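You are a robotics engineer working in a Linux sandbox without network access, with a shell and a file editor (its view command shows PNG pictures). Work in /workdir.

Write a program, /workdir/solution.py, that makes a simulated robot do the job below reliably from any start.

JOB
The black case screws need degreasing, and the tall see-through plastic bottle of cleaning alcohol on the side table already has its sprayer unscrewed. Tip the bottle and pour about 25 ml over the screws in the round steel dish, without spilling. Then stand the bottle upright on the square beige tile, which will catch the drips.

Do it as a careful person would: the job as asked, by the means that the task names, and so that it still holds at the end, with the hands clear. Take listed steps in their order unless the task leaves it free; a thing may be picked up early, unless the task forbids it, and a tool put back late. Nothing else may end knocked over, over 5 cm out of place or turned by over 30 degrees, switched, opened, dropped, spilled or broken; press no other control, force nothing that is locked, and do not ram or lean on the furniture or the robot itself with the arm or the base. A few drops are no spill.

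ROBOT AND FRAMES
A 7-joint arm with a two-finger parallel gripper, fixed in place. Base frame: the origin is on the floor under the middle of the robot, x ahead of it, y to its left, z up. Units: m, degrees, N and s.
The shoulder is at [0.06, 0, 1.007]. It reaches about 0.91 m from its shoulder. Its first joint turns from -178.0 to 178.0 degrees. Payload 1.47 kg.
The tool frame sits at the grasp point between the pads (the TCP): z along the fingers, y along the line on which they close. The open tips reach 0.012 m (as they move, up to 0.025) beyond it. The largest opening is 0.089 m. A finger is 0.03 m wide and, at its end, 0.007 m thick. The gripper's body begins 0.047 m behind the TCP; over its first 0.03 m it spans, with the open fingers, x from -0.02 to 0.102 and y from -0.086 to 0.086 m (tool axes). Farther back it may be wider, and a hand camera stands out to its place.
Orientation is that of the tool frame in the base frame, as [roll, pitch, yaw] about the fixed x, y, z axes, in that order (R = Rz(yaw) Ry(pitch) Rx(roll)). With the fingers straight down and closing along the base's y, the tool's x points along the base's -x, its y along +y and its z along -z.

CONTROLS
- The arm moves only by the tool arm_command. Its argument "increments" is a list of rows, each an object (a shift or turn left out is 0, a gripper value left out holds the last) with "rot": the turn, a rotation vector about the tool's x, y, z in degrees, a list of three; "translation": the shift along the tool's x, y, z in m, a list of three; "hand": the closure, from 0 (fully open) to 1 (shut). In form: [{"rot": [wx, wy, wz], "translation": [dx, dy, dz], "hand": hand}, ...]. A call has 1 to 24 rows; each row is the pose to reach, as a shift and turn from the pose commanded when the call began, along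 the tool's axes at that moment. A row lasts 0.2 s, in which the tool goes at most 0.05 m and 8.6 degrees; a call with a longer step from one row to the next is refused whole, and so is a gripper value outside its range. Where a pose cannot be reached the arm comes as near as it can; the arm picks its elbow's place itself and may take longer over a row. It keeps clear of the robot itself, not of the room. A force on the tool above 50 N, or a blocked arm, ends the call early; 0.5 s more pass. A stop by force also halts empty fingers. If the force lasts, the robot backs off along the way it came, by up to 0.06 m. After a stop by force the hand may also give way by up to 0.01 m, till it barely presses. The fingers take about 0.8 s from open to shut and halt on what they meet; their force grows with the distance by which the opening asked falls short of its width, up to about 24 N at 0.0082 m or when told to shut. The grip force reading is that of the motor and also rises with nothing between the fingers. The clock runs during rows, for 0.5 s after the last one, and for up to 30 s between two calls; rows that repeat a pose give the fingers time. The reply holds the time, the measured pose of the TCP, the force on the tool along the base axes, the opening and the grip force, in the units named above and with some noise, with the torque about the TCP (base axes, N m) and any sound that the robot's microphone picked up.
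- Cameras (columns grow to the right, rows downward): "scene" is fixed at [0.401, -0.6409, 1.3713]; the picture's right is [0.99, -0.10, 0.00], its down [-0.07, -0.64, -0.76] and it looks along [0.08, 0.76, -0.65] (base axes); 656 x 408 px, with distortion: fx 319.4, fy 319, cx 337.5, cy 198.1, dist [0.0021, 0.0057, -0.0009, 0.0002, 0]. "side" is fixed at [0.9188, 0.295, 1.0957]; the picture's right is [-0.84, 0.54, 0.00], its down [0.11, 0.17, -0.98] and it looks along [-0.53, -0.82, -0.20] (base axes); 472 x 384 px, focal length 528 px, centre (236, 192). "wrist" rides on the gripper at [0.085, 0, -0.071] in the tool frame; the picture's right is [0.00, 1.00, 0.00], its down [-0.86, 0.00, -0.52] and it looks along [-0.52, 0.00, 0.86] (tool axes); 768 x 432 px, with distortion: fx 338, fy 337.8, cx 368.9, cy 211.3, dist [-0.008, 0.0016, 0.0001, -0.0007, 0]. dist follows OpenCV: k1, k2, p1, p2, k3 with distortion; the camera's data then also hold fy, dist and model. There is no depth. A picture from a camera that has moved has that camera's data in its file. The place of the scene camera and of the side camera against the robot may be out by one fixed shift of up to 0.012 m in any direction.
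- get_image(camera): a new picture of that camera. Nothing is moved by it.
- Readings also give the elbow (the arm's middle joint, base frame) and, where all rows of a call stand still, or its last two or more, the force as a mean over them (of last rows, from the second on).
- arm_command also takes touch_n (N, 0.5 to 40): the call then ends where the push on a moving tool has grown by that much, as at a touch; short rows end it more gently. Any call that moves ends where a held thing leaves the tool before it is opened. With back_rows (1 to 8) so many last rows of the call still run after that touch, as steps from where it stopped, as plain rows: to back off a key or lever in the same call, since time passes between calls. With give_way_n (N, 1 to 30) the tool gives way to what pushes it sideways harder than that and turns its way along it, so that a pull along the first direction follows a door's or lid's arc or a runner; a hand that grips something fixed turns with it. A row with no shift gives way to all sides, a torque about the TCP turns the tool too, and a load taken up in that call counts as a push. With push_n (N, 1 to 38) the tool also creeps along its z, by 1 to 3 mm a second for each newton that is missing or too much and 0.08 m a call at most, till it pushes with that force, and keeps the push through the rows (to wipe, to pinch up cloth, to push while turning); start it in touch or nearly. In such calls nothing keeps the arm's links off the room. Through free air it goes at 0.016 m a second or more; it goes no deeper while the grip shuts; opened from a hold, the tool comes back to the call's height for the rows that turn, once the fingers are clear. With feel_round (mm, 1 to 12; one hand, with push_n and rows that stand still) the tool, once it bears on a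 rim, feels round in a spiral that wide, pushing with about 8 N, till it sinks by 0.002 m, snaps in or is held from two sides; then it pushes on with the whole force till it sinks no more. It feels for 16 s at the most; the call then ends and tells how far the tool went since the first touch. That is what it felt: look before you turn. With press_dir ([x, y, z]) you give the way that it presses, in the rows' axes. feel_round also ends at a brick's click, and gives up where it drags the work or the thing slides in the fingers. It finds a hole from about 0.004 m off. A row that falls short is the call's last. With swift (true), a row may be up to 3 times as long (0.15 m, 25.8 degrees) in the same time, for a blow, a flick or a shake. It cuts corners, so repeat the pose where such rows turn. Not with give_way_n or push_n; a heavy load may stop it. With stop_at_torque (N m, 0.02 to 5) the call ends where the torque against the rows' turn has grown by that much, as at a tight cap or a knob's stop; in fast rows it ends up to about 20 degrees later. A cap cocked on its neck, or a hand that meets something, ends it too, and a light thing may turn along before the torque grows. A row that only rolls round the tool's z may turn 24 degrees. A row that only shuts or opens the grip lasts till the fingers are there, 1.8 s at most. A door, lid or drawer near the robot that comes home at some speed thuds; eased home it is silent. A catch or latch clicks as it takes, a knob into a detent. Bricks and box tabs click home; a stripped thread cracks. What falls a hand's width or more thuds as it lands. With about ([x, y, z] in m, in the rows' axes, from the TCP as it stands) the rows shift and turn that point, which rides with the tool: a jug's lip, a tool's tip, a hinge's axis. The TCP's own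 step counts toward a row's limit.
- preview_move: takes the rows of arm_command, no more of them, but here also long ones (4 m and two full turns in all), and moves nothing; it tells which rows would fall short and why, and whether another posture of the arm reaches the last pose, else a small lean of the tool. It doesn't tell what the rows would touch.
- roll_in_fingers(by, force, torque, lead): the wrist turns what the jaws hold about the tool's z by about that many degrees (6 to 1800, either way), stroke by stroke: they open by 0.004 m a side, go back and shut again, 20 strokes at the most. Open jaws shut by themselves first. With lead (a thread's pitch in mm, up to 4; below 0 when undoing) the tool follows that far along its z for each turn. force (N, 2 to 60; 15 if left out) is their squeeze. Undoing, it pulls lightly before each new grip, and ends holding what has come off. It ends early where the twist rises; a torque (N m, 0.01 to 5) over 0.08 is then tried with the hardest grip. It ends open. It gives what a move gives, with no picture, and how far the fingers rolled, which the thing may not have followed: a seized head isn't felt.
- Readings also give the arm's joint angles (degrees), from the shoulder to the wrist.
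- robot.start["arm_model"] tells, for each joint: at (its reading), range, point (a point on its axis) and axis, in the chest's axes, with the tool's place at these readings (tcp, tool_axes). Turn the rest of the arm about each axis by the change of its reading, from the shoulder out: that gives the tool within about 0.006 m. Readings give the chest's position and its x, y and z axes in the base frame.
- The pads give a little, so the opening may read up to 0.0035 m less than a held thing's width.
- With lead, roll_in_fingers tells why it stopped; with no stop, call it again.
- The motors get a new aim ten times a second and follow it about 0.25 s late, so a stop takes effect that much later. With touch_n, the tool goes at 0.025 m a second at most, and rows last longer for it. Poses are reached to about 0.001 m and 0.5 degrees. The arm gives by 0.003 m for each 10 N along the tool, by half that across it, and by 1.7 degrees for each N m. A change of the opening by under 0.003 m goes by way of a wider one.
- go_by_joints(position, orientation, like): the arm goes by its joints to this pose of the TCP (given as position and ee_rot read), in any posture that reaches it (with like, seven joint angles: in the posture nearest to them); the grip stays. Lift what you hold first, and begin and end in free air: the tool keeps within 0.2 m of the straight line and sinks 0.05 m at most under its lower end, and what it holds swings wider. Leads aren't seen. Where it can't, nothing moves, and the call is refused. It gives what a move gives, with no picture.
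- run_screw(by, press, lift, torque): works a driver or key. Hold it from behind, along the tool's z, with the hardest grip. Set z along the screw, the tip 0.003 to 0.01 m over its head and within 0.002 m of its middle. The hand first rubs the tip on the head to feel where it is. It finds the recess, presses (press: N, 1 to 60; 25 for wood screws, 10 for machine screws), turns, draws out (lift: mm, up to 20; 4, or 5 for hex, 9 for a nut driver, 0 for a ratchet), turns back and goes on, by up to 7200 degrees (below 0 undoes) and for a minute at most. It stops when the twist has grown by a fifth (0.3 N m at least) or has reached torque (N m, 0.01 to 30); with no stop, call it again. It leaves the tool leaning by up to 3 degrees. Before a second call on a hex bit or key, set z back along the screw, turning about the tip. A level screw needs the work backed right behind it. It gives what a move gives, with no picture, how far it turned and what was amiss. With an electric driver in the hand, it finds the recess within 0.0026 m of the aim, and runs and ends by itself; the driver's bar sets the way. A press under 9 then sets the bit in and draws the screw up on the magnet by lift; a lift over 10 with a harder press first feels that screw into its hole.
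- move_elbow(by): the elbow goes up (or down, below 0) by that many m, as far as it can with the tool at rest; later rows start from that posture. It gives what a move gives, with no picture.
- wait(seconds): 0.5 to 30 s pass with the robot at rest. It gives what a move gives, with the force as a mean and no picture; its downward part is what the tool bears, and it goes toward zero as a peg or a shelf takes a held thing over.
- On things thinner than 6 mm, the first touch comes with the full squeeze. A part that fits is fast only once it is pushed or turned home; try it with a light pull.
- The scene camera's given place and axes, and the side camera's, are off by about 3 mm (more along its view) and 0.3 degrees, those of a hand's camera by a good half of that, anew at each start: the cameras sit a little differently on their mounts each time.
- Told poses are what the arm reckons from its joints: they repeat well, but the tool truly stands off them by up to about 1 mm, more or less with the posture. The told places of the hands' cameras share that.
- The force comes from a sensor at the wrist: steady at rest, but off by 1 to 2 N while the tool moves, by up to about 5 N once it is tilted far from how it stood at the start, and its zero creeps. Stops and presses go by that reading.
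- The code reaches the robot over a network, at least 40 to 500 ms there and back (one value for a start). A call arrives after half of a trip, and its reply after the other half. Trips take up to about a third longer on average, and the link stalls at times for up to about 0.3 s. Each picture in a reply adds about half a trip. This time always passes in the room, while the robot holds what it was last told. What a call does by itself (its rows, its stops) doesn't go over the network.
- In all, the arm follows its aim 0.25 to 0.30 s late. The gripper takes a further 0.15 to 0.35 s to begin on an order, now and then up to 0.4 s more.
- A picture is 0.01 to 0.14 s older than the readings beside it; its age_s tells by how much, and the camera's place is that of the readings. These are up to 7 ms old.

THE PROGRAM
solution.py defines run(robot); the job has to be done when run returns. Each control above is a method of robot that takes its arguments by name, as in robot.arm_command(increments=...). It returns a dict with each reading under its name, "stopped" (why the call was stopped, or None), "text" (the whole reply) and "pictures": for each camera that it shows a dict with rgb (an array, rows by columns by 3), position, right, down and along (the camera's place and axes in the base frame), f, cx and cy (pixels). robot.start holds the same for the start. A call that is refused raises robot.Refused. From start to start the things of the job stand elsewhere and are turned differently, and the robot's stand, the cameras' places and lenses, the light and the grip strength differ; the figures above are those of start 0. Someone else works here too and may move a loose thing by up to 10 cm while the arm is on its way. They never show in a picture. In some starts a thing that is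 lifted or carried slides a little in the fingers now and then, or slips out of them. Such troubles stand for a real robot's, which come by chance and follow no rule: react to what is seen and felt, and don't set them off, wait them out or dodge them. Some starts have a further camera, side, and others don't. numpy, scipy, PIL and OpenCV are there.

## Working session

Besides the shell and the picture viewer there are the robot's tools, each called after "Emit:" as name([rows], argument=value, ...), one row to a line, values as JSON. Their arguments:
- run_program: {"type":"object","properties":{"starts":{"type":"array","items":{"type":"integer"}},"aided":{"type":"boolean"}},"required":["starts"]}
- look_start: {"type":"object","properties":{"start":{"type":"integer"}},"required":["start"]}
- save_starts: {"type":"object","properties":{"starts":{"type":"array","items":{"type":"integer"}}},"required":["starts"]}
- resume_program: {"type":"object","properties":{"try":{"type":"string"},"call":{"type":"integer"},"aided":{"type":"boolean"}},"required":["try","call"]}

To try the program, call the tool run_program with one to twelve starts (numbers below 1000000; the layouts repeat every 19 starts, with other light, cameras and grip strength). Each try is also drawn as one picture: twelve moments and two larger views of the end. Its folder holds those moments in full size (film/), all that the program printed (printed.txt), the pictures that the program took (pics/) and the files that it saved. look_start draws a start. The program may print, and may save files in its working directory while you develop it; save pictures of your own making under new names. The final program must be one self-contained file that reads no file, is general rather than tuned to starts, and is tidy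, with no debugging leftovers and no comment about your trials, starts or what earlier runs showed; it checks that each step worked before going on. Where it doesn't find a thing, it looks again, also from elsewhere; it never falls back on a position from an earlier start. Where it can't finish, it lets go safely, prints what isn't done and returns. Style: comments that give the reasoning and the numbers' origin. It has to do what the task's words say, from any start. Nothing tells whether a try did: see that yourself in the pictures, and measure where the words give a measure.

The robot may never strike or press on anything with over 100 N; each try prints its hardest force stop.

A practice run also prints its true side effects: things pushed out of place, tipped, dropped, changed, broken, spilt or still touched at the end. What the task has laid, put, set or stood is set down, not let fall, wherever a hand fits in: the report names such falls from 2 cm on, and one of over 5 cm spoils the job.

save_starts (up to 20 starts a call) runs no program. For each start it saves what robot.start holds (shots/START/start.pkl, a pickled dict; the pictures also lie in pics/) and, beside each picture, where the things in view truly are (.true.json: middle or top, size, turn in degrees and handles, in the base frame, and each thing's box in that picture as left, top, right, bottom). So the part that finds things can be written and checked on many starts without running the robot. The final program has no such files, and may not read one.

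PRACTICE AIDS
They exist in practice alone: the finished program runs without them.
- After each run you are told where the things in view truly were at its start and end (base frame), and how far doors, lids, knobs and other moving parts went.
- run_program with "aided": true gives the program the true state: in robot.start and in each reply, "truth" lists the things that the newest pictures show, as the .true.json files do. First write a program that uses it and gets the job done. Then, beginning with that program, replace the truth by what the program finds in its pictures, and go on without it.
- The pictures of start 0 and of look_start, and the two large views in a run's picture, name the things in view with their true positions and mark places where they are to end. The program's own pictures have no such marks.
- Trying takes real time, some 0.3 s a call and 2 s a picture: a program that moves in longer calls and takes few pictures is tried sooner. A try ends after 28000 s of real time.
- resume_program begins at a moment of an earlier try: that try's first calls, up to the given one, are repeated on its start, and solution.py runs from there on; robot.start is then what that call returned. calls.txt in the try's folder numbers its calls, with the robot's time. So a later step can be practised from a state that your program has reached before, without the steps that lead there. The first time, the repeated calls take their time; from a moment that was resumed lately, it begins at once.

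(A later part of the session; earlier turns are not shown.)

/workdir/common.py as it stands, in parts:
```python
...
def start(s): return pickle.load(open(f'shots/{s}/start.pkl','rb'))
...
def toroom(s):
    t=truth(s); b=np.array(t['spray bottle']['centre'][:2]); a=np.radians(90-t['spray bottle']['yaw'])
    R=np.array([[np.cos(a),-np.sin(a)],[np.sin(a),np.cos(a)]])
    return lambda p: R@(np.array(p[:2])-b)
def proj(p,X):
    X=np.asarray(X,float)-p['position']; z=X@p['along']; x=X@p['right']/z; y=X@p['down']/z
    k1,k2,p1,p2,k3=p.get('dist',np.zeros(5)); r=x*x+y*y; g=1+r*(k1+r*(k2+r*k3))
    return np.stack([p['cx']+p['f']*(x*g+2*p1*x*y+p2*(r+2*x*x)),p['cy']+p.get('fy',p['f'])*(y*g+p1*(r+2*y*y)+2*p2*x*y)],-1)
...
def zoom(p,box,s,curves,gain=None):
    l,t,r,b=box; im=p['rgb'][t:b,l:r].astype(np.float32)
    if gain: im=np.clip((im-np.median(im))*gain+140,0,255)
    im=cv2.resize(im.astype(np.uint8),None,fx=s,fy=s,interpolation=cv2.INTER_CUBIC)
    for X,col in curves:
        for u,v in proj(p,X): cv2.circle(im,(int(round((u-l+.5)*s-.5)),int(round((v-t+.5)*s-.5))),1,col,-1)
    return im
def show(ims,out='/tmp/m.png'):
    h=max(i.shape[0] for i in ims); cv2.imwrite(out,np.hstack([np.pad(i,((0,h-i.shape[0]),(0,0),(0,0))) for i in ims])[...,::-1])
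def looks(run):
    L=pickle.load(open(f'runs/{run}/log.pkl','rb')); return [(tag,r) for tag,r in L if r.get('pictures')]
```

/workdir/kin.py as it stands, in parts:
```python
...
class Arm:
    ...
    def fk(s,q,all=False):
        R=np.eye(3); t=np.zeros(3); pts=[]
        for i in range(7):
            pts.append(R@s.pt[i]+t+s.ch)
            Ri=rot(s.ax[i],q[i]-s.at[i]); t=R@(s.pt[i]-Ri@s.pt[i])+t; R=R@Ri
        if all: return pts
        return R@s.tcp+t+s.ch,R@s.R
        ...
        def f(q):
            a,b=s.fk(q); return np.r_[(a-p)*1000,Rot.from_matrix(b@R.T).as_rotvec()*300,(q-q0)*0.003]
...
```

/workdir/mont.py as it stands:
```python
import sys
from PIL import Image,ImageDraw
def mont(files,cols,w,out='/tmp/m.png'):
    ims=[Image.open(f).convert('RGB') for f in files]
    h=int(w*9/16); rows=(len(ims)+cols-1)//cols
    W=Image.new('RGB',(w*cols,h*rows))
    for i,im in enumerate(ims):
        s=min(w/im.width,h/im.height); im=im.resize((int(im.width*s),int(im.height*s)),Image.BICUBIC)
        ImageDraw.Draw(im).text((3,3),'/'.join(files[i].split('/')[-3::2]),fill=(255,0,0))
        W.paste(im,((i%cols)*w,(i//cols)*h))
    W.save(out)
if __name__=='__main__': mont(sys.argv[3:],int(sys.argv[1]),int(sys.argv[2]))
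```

```bash
cd /workdir; python3 - <<'E'
import pickle
L=pickle.load(open('/workdir/runs/003_start0/log.pkl','rb'))
for tag,r in L:
    if 'mean force' in r: print(tag,r['t'],r['mean force'],r['moment'],r['joint angles'], [k for k in r if 'sound' in k or 'hear' in k])
E
grep '   tilt' runs/003_start0/printed.txt; ls runs/003_start0/pics/*wrist.png | wc -l;  python3 mont.py 3 640 $(ls runs/003_start0/pics/*wrist.png | sed -n '2,3p;6p;8p;10p;12p;14p;16,18p;20,21p')
```

```text
grip 14.8 [-0.94, 1.94, -1.72] [-0.23, -0.21, -0.13] [-36.3, 49.5, -2.9, 103.5, -1.0, -43.0, 2.7] []
up 23.0 [-0.95, 1.93, -3.47] [-0.23, -0.26, -0.13] [-36.3, 42.3, -3.0, 106.0, -1.4, -38.4, 2.9] []
up 28.8 [-0.95, 1.9, -3.44] [-0.22, -0.26, -0.12] [-36.3, 42.3, -3.0, 106.0, -1.4, -38.4, 2.9] []
up 34.5 [-0.99, 1.85, -3.39] [-0.21, -0.23, -0.12] [-36.3, 42.3, -3.0, 106.0, -1.4, -38.4, 2.9] []
75 51.4 [-0.73, 1.51, -2.83] [-0.25, -0.1, -0.15] [-41.0, 31.2, 19.9, 121.1, 34.2, -31.9, 54.5] []
78 58.0 [-0.7, 1.79, -2.91] [-0.26, -0.14, -0.14] [-45.8, 32.6, 23.7, 122.3, 28.3, -33.8, 59.3] []
80 64.6 [-0.8, 1.74, -2.75] [-0.23, -0.15, -0.13] [-48.7, 33.6, 25.9, 122.9, 25.2, -35.0, 62.3] []
82 71.3 [-1.0, 1.76, -2.79] [-0.24, -0.15, -0.15] [-50.9, 34.8, 27.6, 123.2, 22.4, -36.3, 64.5] []
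84 78.0 [-1.05, 1.81, -2.82] [-0.23, -0.17, -0.13] [-53.3, 36.0, 29.4, 123.5, 19.5, -37.2, 66.8] []
85 84.6 [-1.12, 1.8, -2.67] [-0.23, -0.19, -0.14] [-54.6, 36.7, 30.4, 123.6, 18.1, -37.6, 68.0] []
86 91.1 [-1.1, 1.58, -2.83] [-0.21, -0.19, -0.12] [-55.6, 37.6, 31.1, 123.8, 16.7, -38.8, 69.0] []
87 97.7 [-1.27, 1.56, -2.83] [-0.21, -0.18, -0.12] [-56.5, 38.0, 31.7, 123.9, 15.7, -38.8, 69.8] []
88 104.2 [-1.08, 1.75, -2.7] [-0.2, -0.18, -0.14] [-57.8, 38.9, 32.7, 123.9, 14.0, -39.3, 71.1] []
89 110.9 [-1.06, 1.68, -2.85] [-0.18, -0.17, -0.14] [-58.8, 39.7, 33.4, 124.0, 12.6, -40.3, 72.0] []
90 117.5 [-1.12, 1.5, -2.7] [-0.19, -0.18, -0.14] [-59.8, 40.3, 34.0, 124.1, 11.5, -40.4, 72.8] []
91 124.1 [-1.15, 1.68, -2.72] [-0.19, -0.21, -0.12] [-61.0, 41.3, 34.8, 124.1, 9.9, -40.9, 73.9] []
92 130.6 [-1.19, 1.58, -2.77] [-0.19, -0.21, -0.14] [-61.9, 41.8, 35.4, 124.3, 8.7, -41.6, 74.6] []
93 137.2 [-1.4, 1.51, -2.63] [-0.17, -0.2, -0.11] [-62.9, 42.1, 36.2, 124.4, 7.7, -41.6, 75.5] []
75 146.8 [-1.11, 1.26, -2.89] [-0.24, -0.2, -0.07] [-41.3, 31.5, 20.0, 121.4, 33.2, -32.7, 55.7] []
up 163.5 [-1.43, 1.51, -3.41] [-0.22, -0.28, -0.05] [-36.0, 42.4, -3.2, 106.0, -1.0, -38.5, 2.6] []
up 169.3 [-1.46, 1.43, -3.34] [-0.21, -0.27, -0.05] [-36.0, 42.4, -3.2, 106.0, -1.0, -38.5, 2.6] []
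up 175.1 [-1.45, 1.4, -3.39] [-0.22, -0.28, -0.05] [-36.0, 42.4, -3.2, 106.0, -1.0, -38.5, 2.6] []
grip 178.7 [-1.31, 1.53, -1.77] [-0.19, -0.22, -0.09] [-36.1, 49.5, -3.2, 103.4, -0.8, -43.1, 2.8] []
   tilt 77.7296275261627 [-0.7, 1.79, -2.91]
   tilt 79.94238400694388 [-0.8, 1.74, -2.75]
   tilt 81.64762097231612 [-1.0, 1.76, -2.79]
   tilt 83.70630299370798 [-1.05, 1.81, -2.82]
   tilt 84.91231944066563 [-1.12, 1.8, -2.67]
   tilt 85.85167300597476 [-1.1, 1.58, -2.83]
   tilt 86.61666940211852 [-1.27, 1.56, -2.83]
   tilt 87.94671693354489 [-1.08, 1.75, -2.7]
   tilt 88.88559953250893 [-1.06, 1.68, -2.85]
   tilt 89.71663618599194 [-1.12, 1.5, -2.7]
   tilt 91.07467031888594 [-1.15, 1.68, -2.72]
   tilt 91.85922952179257 [-1.19, 1.58, -2.77]
   tilt 92.90101657020635 [-1.4, 1.51, -2.63]
21
```

View /tmp/m.png

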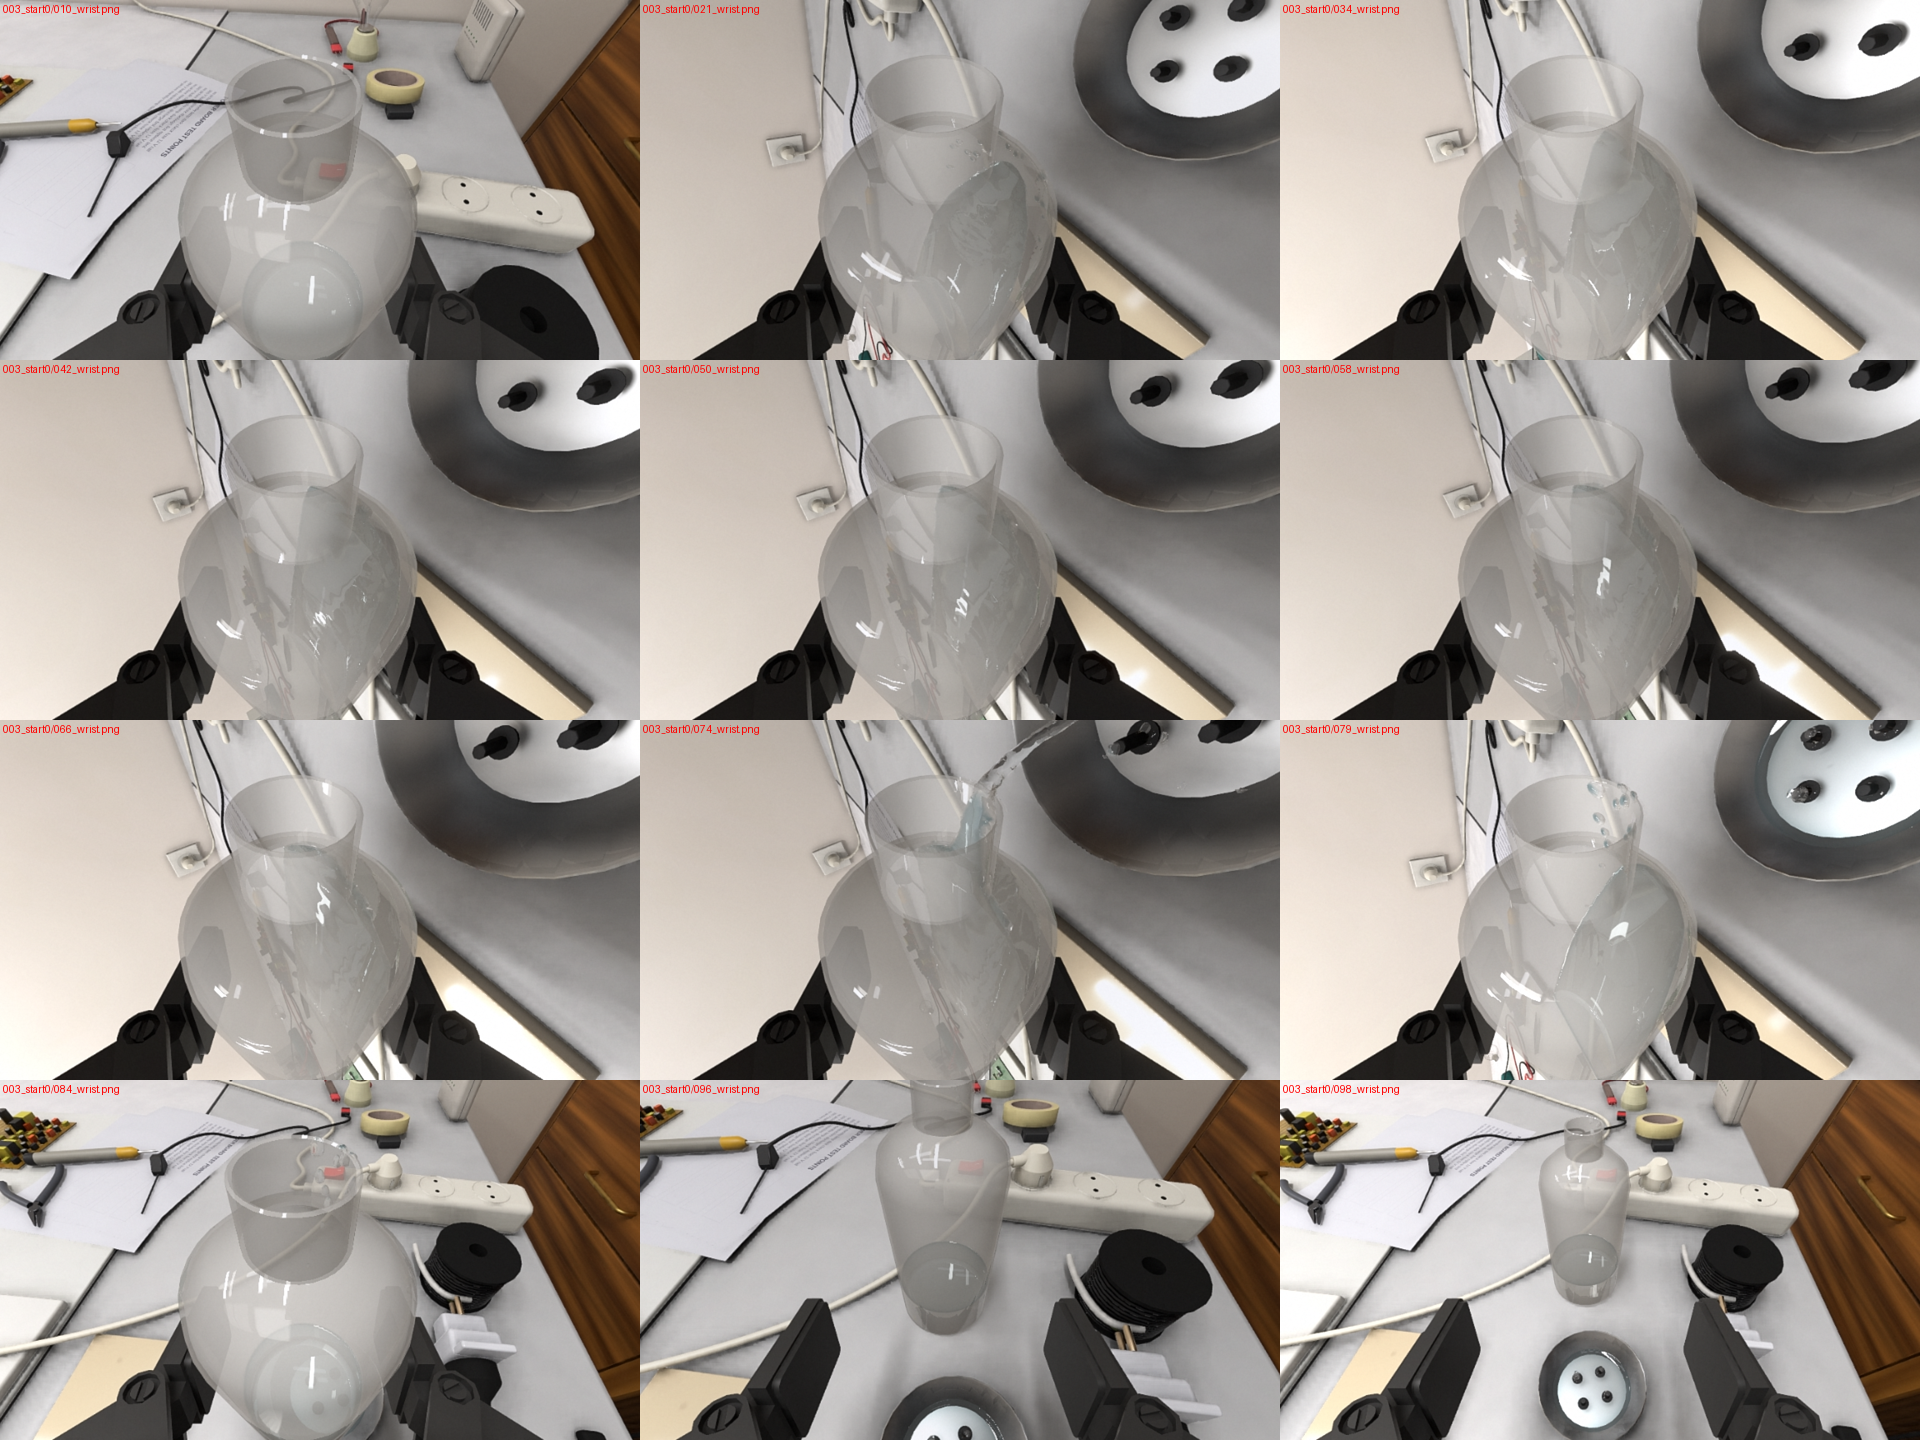

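```bash
cd /workdir; python3 - <<'E'
from common import *
L=[(t,r['pictures'].get('wrist')) for t,r in looks('003_start0') if 'wrist' in r['pictures']]
print([t for t,p in L])
L=[p for t,p in L]
a=np.hstack([zoom(L[i],(330,0,768,260),2,[]) for i in (14,15)])
b=np.hstack([zoom(L[i],(260,260,480,432),4,[],3) for i in (0,17)])
c=np.hstack([zoom(L[19],(290,280,460,432),4,[],1.2),zoom(L[18],(250,280,480,432),4,[],1.2)])
w=max(x.shape[1] for x in (a,b,c))
show([np.vstack([np.pad(x,((0,0),(0,w-x.shape[1]),(0,0))) for x in (a,b,c)])])
E
```

```text
['look', '75', '78', '80', '82', '84', '85', '86', '87', '88', '89', '90', '91', '92', '93', '75', 'look', 'look', 'look', 'look']
```

View /tmp/m.png

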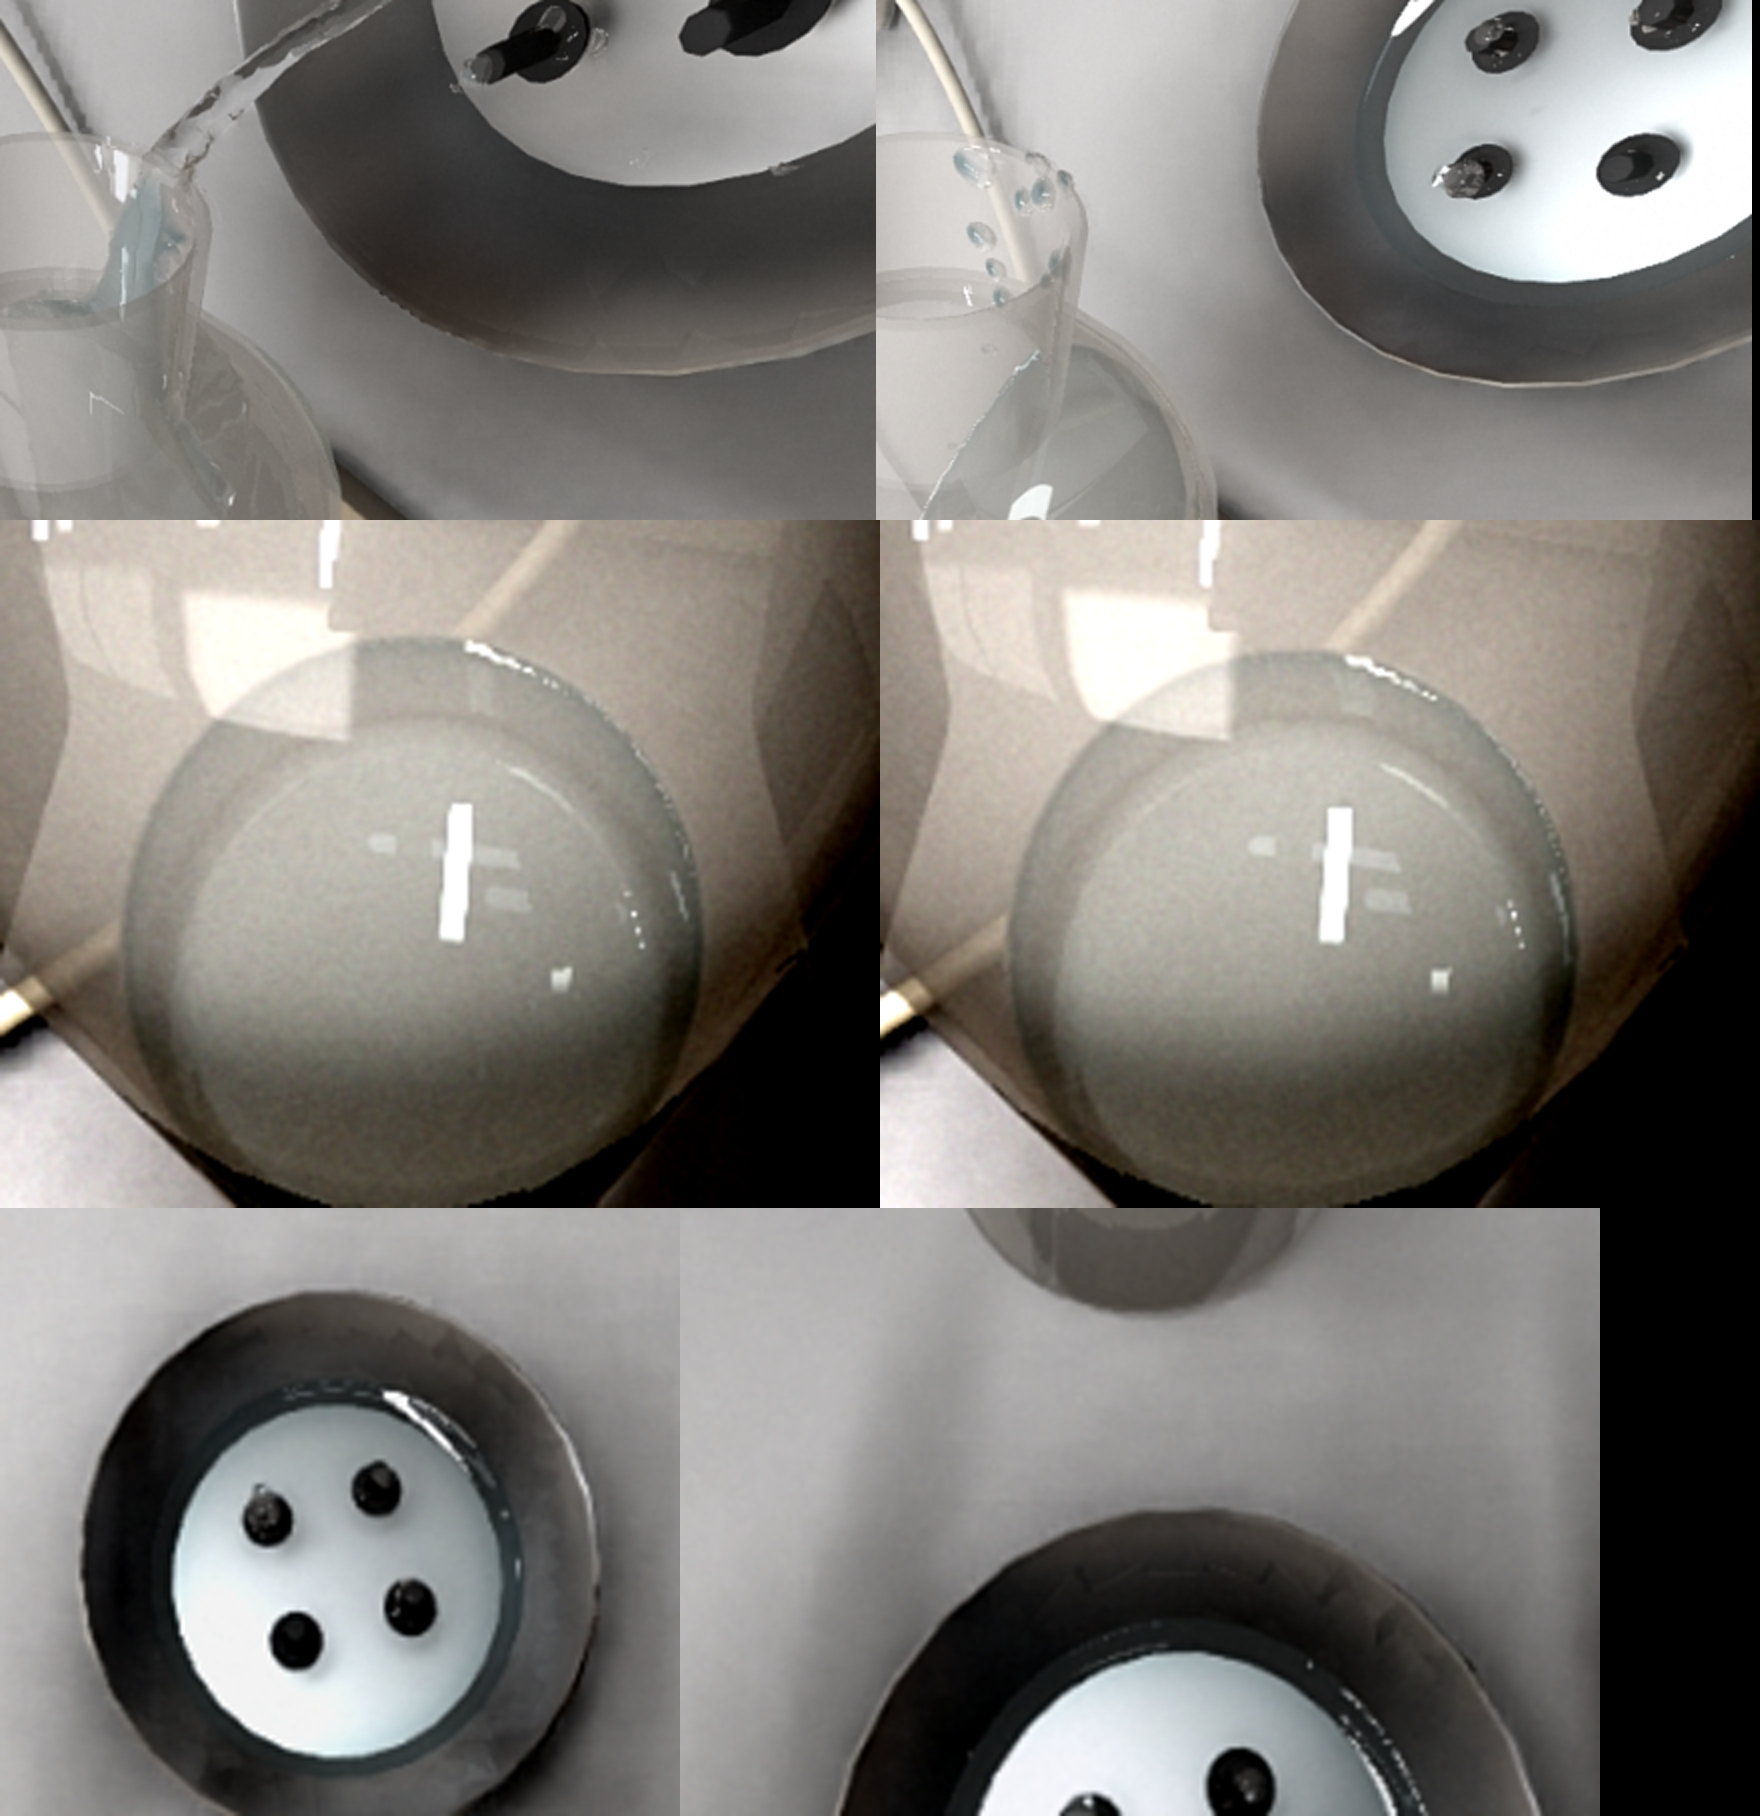

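```bash
cd /workdir; python3 - <<'E'
from kin import *
np.set_printoptions(precision=3,suppress=True,linewidth=200)
L=pickle.load(open('/workdir/runs/003_start0/log.pkl','rb')); f=toroom(0); A=Arm(start(0))
for tag,r in L:
    if 'elbow' in r and tag in('move','joints','75','85','93'):
        P=A.fk(r['joint angles'],1); print(tag,f(r['elbow']),r['elbow'][2],f(P[5]),P[5][2].round(3),f(r['position']))
E
python3 mont.py 2 700 runs/003_start0/pics/*_s*e.png
```

```text
move [-0.068  0.744] 1.3038 [0.039 0.417] 1.376 [0.061 0.344]
joints [-0.137  0.861] 1.273 [-0.024  0.55 ] 1.158 [0.071 0.316]
move [-0.061  0.562] 1.2461 [-0.049  0.385] 0.943 [-0.016  0.129]
move [-0.055  0.513] 1.1999 [-0.043  0.335] 0.898 [-0.01   0.079]
move [-0.051  0.483] 1.157 [-0.035  0.259] 0.888 [-0.001  0.002]
move [-0.055  0.504] 1.1888 [-0.035  0.259] 0.938 [-0.001  0.003]
move [-0.052  0.557] 1.2411 [-0.034  0.38 ] 0.938 [-0.004  0.124]
75 [-0.056  0.545] 1.2321 [0.072 0.343] 0.975 [0.064 0.101]
85 [-0.096  0.525] 1.2151 [0.042 0.347] 0.945 [0.064 0.1  ]
93 [-0.128  0.511] 1.1962 [0.022 0.349] 0.923 [0.062 0.1  ]
75 [-0.056  0.544] 1.2311 [0.07  0.344] 0.972 [0.064 0.1  ]
move [-0.052  0.503] 1.1882 [-0.034  0.258] 0.937 [-0.     0.003]
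move [-0.049  0.484] 1.157 [-0.034  0.258] 0.888 [-0.001  0.002]
move [-0.052  0.513] 1.1989 [-0.043  0.335] 0.897 [-0.01   0.079]
move [-0.058  0.561] 1.2452 [-0.047  0.385] 0.942 [-0.016  0.129]
```

View /tmp/m.png

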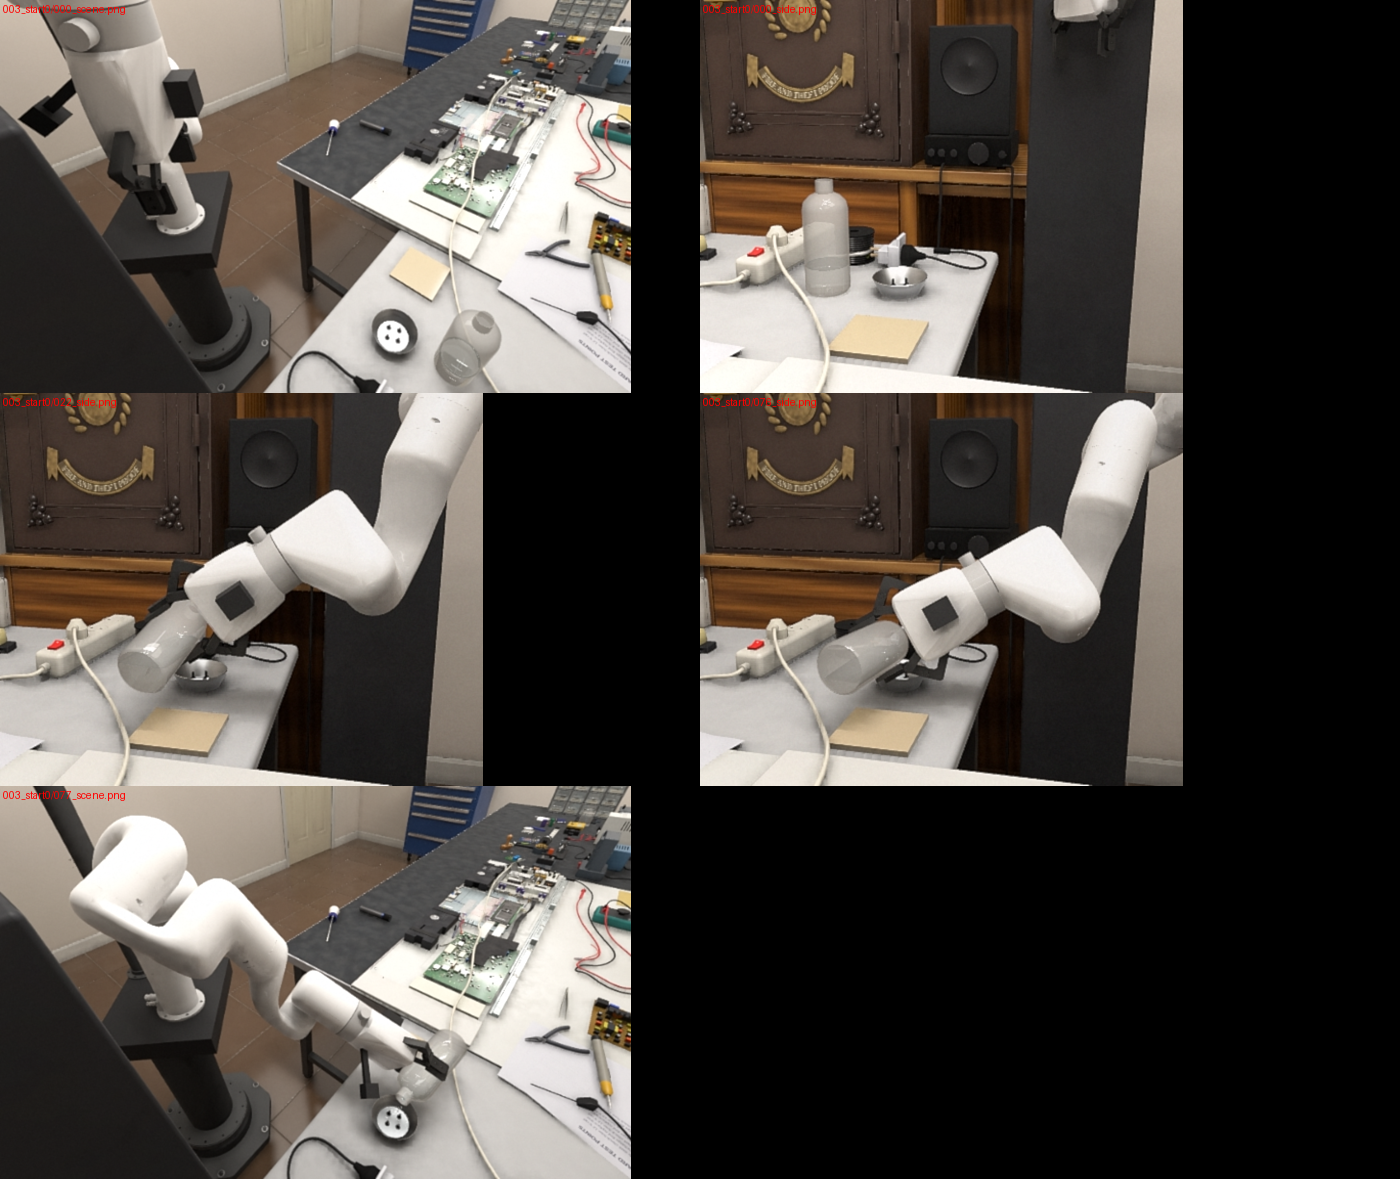

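```bash
cd /workdir; cat > fitprof.py <<'E'
from common import *
from scipy.optimize import least_squares
from scipy.ndimage import map_coordinates,gaussian_filter
from scipy.spatial.transform import Rotation as Rot
np.set_printoptions(precision=4,suppress=True,linewidth=200)
L=[r['pictures'].get('wrist') for t,r in looks('002_start0')][:4]
b=np.array([0.6435,-0.4598,0.78])
def cam(p,x):
    q=dict(p); M=np.array([p['right'],p['down'],p['along']]).T
    q['position']=p['position']+M@x[:3]; M=M@Rot.from_rotvec(x[3:6]).as_matrix(); q['right'],q['down'],q['along']=M.T; return q
def ring(C,r,z,ph):
    a=np.arctan2(C[1],C[0])+ph; X=np.c_[r*np.cos(a),r*np.sin(a),z+0*a]; T=np.c_[-np.sin(a),np.cos(a),0*a]; return X,np.cross(T,X-C)
def side(C,r,z,dr,dz):
    D=np.hypot(*C[:2]); c=np.clip((r+dr/dz*(C[2]-z))/D,-1,1); ph=np.arccos(c)
    return ring(C,np.r_[r,r],np.r_[z,z],np.r_[ph,-ph])
def model(C,y,k):
    rn,zn,rb,z1,r2,z2,rl,zl,rf=y
    o=[ring(C,rn,.17,np.linspace(1.6,4.7,15)),ring(C,rn,zn,np.linspace(-1,1,12)),side(C,np.full(5,rn),np.linspace(.157,.168,5),0,1),
       ring(C,rl,zl,np.linspace(0,2*np.pi,40,endpoint=False))]
    f=np.linspace(.15,.85,6)
    if k<3: o+=[side(C,np.full(20,rb),np.linspace(.01,.118,20),0,1),ring(C,rf,0,np.linspace(-.6,.6,8))]
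    o+=[side(C,rb+(r2-rb)*f,z1+(z2-z1)*f,r2-rb,z2-z1)] if k<3 else [ring(C,rb,z1,np.r_[np.linspace(1.1,1.5,8),-np.linspace(1.1,1.5,8)]),ring(C,r2,z2,np.r_[np.linspace(2,2.4,8),-np.linspace(2,2.4,8)])]
    return np.vstack([a for a,_ in o]),np.vstack([a for _,a in o])
x=np.r_[-0.003,-0.0,0.002,0,0,0, .0125,.150,.033,.125,.028,.138,.0315,.045,.028]
for it,rng in enumerate([12,8,5,3,3,2,2]):
    obs=[]
    for k,p in enumerate(L):
        q=cam(p,x); X,N=model(q['position']-b,x[6:],k); uv=proj(q,X+b); n=np.c_[N@q['right'],N@q['down']]; n/=np.linalg.norm(n,axis=1)[:,None]
        g=gaussian_filter(p['rgb'].astype(float).mean(2),1); s=np.arange(-rng,rng+.01,.25)*(1 if k==3 else .5)
        P=uv[:,None]+s[None,:,None]*n[:,None]; v=np.abs(np.gradient(map_coordinates(g,[P[...,1],P[...,0]],order=1,mode='nearest'),axis=1))
        j=v.argmax(1); ok=(j>0)&(j<len(s)-1)&(uv[:,1]>3)&(uv[:,1]<428); obs.append((P[np.arange(len(j)),j],n,ok))
    def res(x):
        o=[]
        for k,(p,(P,n,ok)) in enumerate(zip(L,obs)):
            q=cam(p,x); X,N=model(q['position']-b,x[6:],k); o.append((((proj(q,X+b)-P)*n).sum(1))[ok])
        return np.r_[np.concatenate(o),x[:3]/.004,x[3:6]/.004]
    r=least_squares(res,x,loss='soft_l1',f_scale=.4,x_scale=.001); x=r.x; print(x,np.median(abs(r.fun)))
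cur=lambda k:[(model(cam(L[k],x)['position']-b,x[6:],k)[0]+b,(255,0,0))]
show([zoom(cam(L[1],x),(290,30,450,290),3,cur(1),2),zoom(cam(L[2],x),(260,0,460,320),3,cur(2),2),zoom(cam(L[3],x),(190,40,510,432),2,cur(3),2)])
E
python3 fitprof.py
```

```text
[-0.0036  0.0001  0.0026 -0.0056  0.0132 -0.0028  0.0129  0.1514  0.0343  0.1231  0.0242  0.1435  0.0321  0.0447  0.0285] 1.6760996054278738
[-0.0037  0.0001  0.0045 -0.0036  0.0172  0.002   0.013   0.1518  0.034   0.1234  0.0236  0.1441  0.0321  0.046   0.0277] 1.1213594577169572
[-0.0036 -0.      0.0054 -0.0018  0.0182  0.0031  0.013   0.1522  0.0336  0.1242  0.0241  0.1438  0.0319  0.0471  0.0268] 0.9129495757780113
[-0.0037 -0.      0.0056 -0.0015  0.0183  0.0029  0.013   0.1521  0.0335  0.1247  0.0244  0.1433  0.0318  0.0472  0.0267] 0.6697846212477969
[-0.0037 -0.0001  0.0056 -0.0015  0.0188  0.0019  0.013   0.1521  0.0333  0.1253  0.0236  0.1442  0.0317  0.0472  0.0266] 0.5961697655507063
[-0.0037 -0.      0.0056 -0.0013  0.0187  0.002   0.0131  0.1523  0.0332  0.1259  0.0242  0.1436  0.0317  0.0472  0.0266] 0.45790899333575436
[-0.0037 -0.0001  0.0057 -0.001   0.0187  0.0026  0.0131  0.1523  0.0332  0.1262  0.0243  0.1435  0.0317  0.0474  0.0265] 0.47063055297895173
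```

View /tmp/m.png

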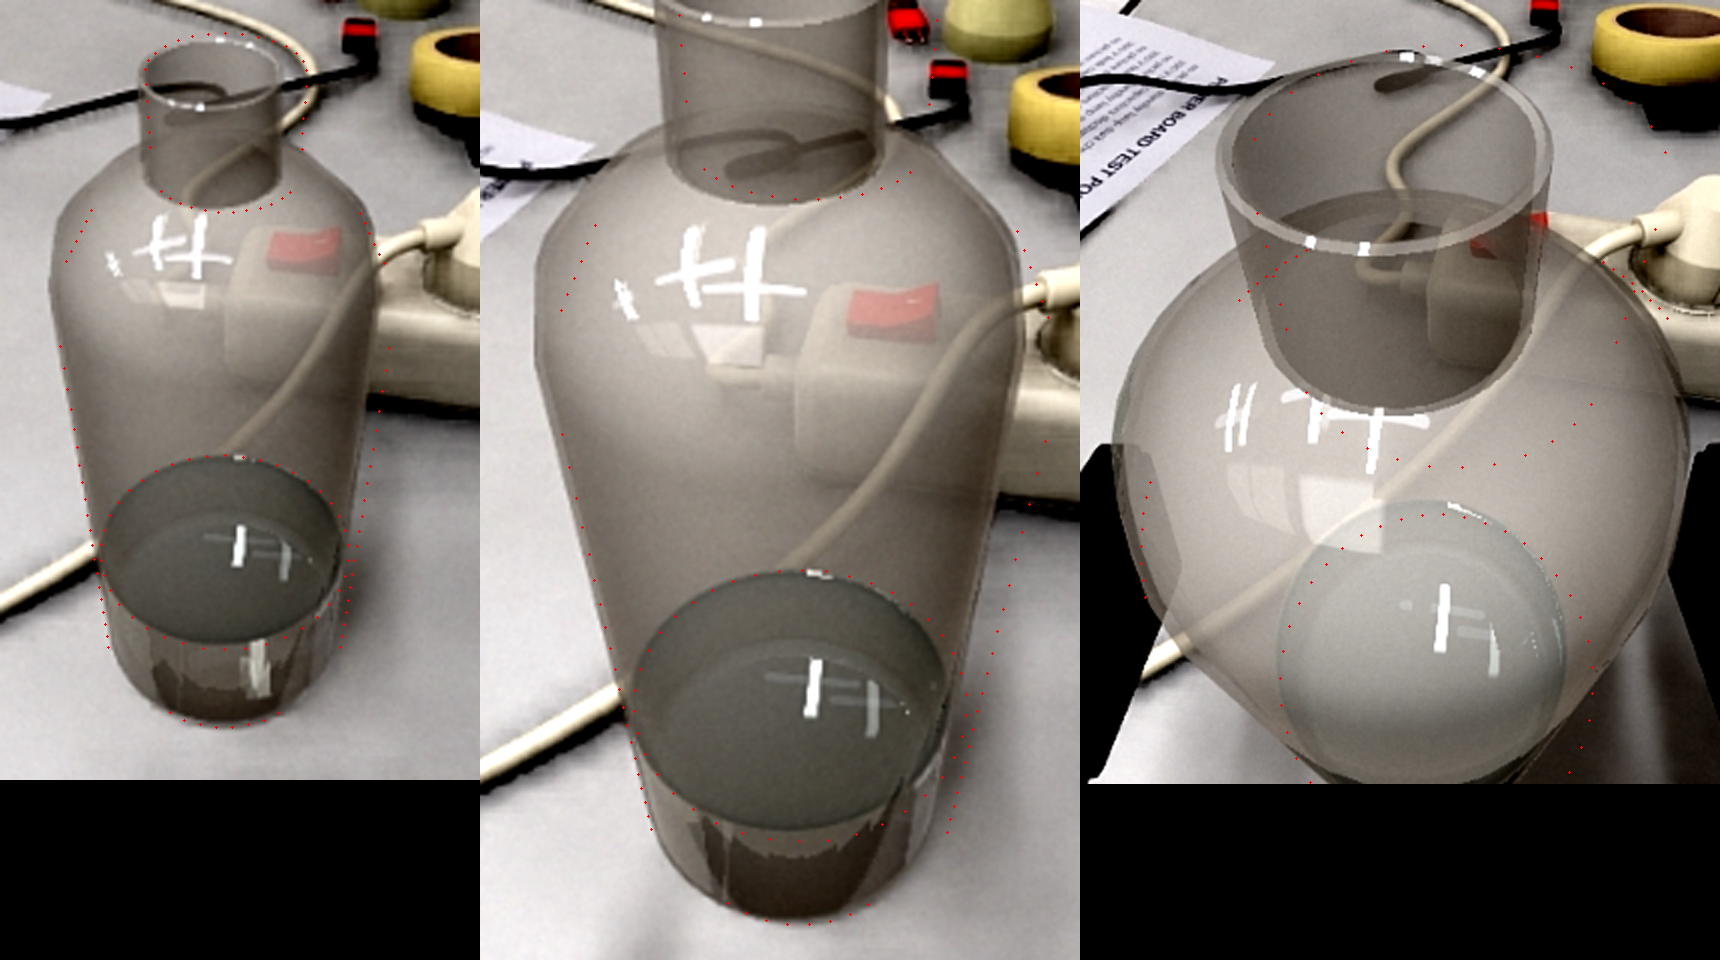

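```bash
cd /workdir; sed -i 's/x=np.r_\[-0.003,-0.0,0.002,0,0,0, .0125,.150/x=np.r_[0.003,0.002,-0.002,0,0,0, .0125,.151/' fitprof.py; python3 fitprof.py
```

```text
[ 0.0024  0.0024 -0.0023 -0.0046  0.0001 -0.0018  0.0127  0.1521  0.0332  0.1295  0.0326  0.1342  0.0324  0.0423  0.0318] 0.5244923000347749
[ 0.0024  0.0024 -0.0024 -0.0049  0.0001 -0.0018  0.0127  0.152   0.0332  0.131   0.0319  0.138   0.0324  0.0422  0.0319] 0.42262441922538463
[ 0.0024  0.0024 -0.0024 -0.0042  0.0002 -0.0008  0.0127  0.1521  0.0332  0.1315  0.0308  0.1395  0.0323  0.0425  0.0318] 0.4168434758851632
[ 0.0023  0.0025 -0.0024 -0.004  -0.     -0.0008  0.0128  0.1521  0.0333  0.1307  0.0305  0.1399  0.0323  0.0426  0.0318] 0.3232641437114274
[ 0.0023  0.0025 -0.0025 -0.0041 -0.0002 -0.001   0.0128  0.1521  0.0333  0.1304  0.0306  0.1398  0.0323  0.0425  0.0319] 0.29518921987553703
[ 0.0023  0.0025 -0.0024 -0.0044 -0.0002 -0.001   0.0128  0.1521  0.0334  0.13    0.0306  0.1397  0.0323  0.0424  0.032 ] 0.2718870864896718
[ 0.0023  0.0025 -0.0024 -0.0044 -0.0002 -0.0008  0.0128  0.1521  0.0334  0.1298  0.0306  0.1398  0.0323  0.0424  0.032 ] 0.2585792177824507
```

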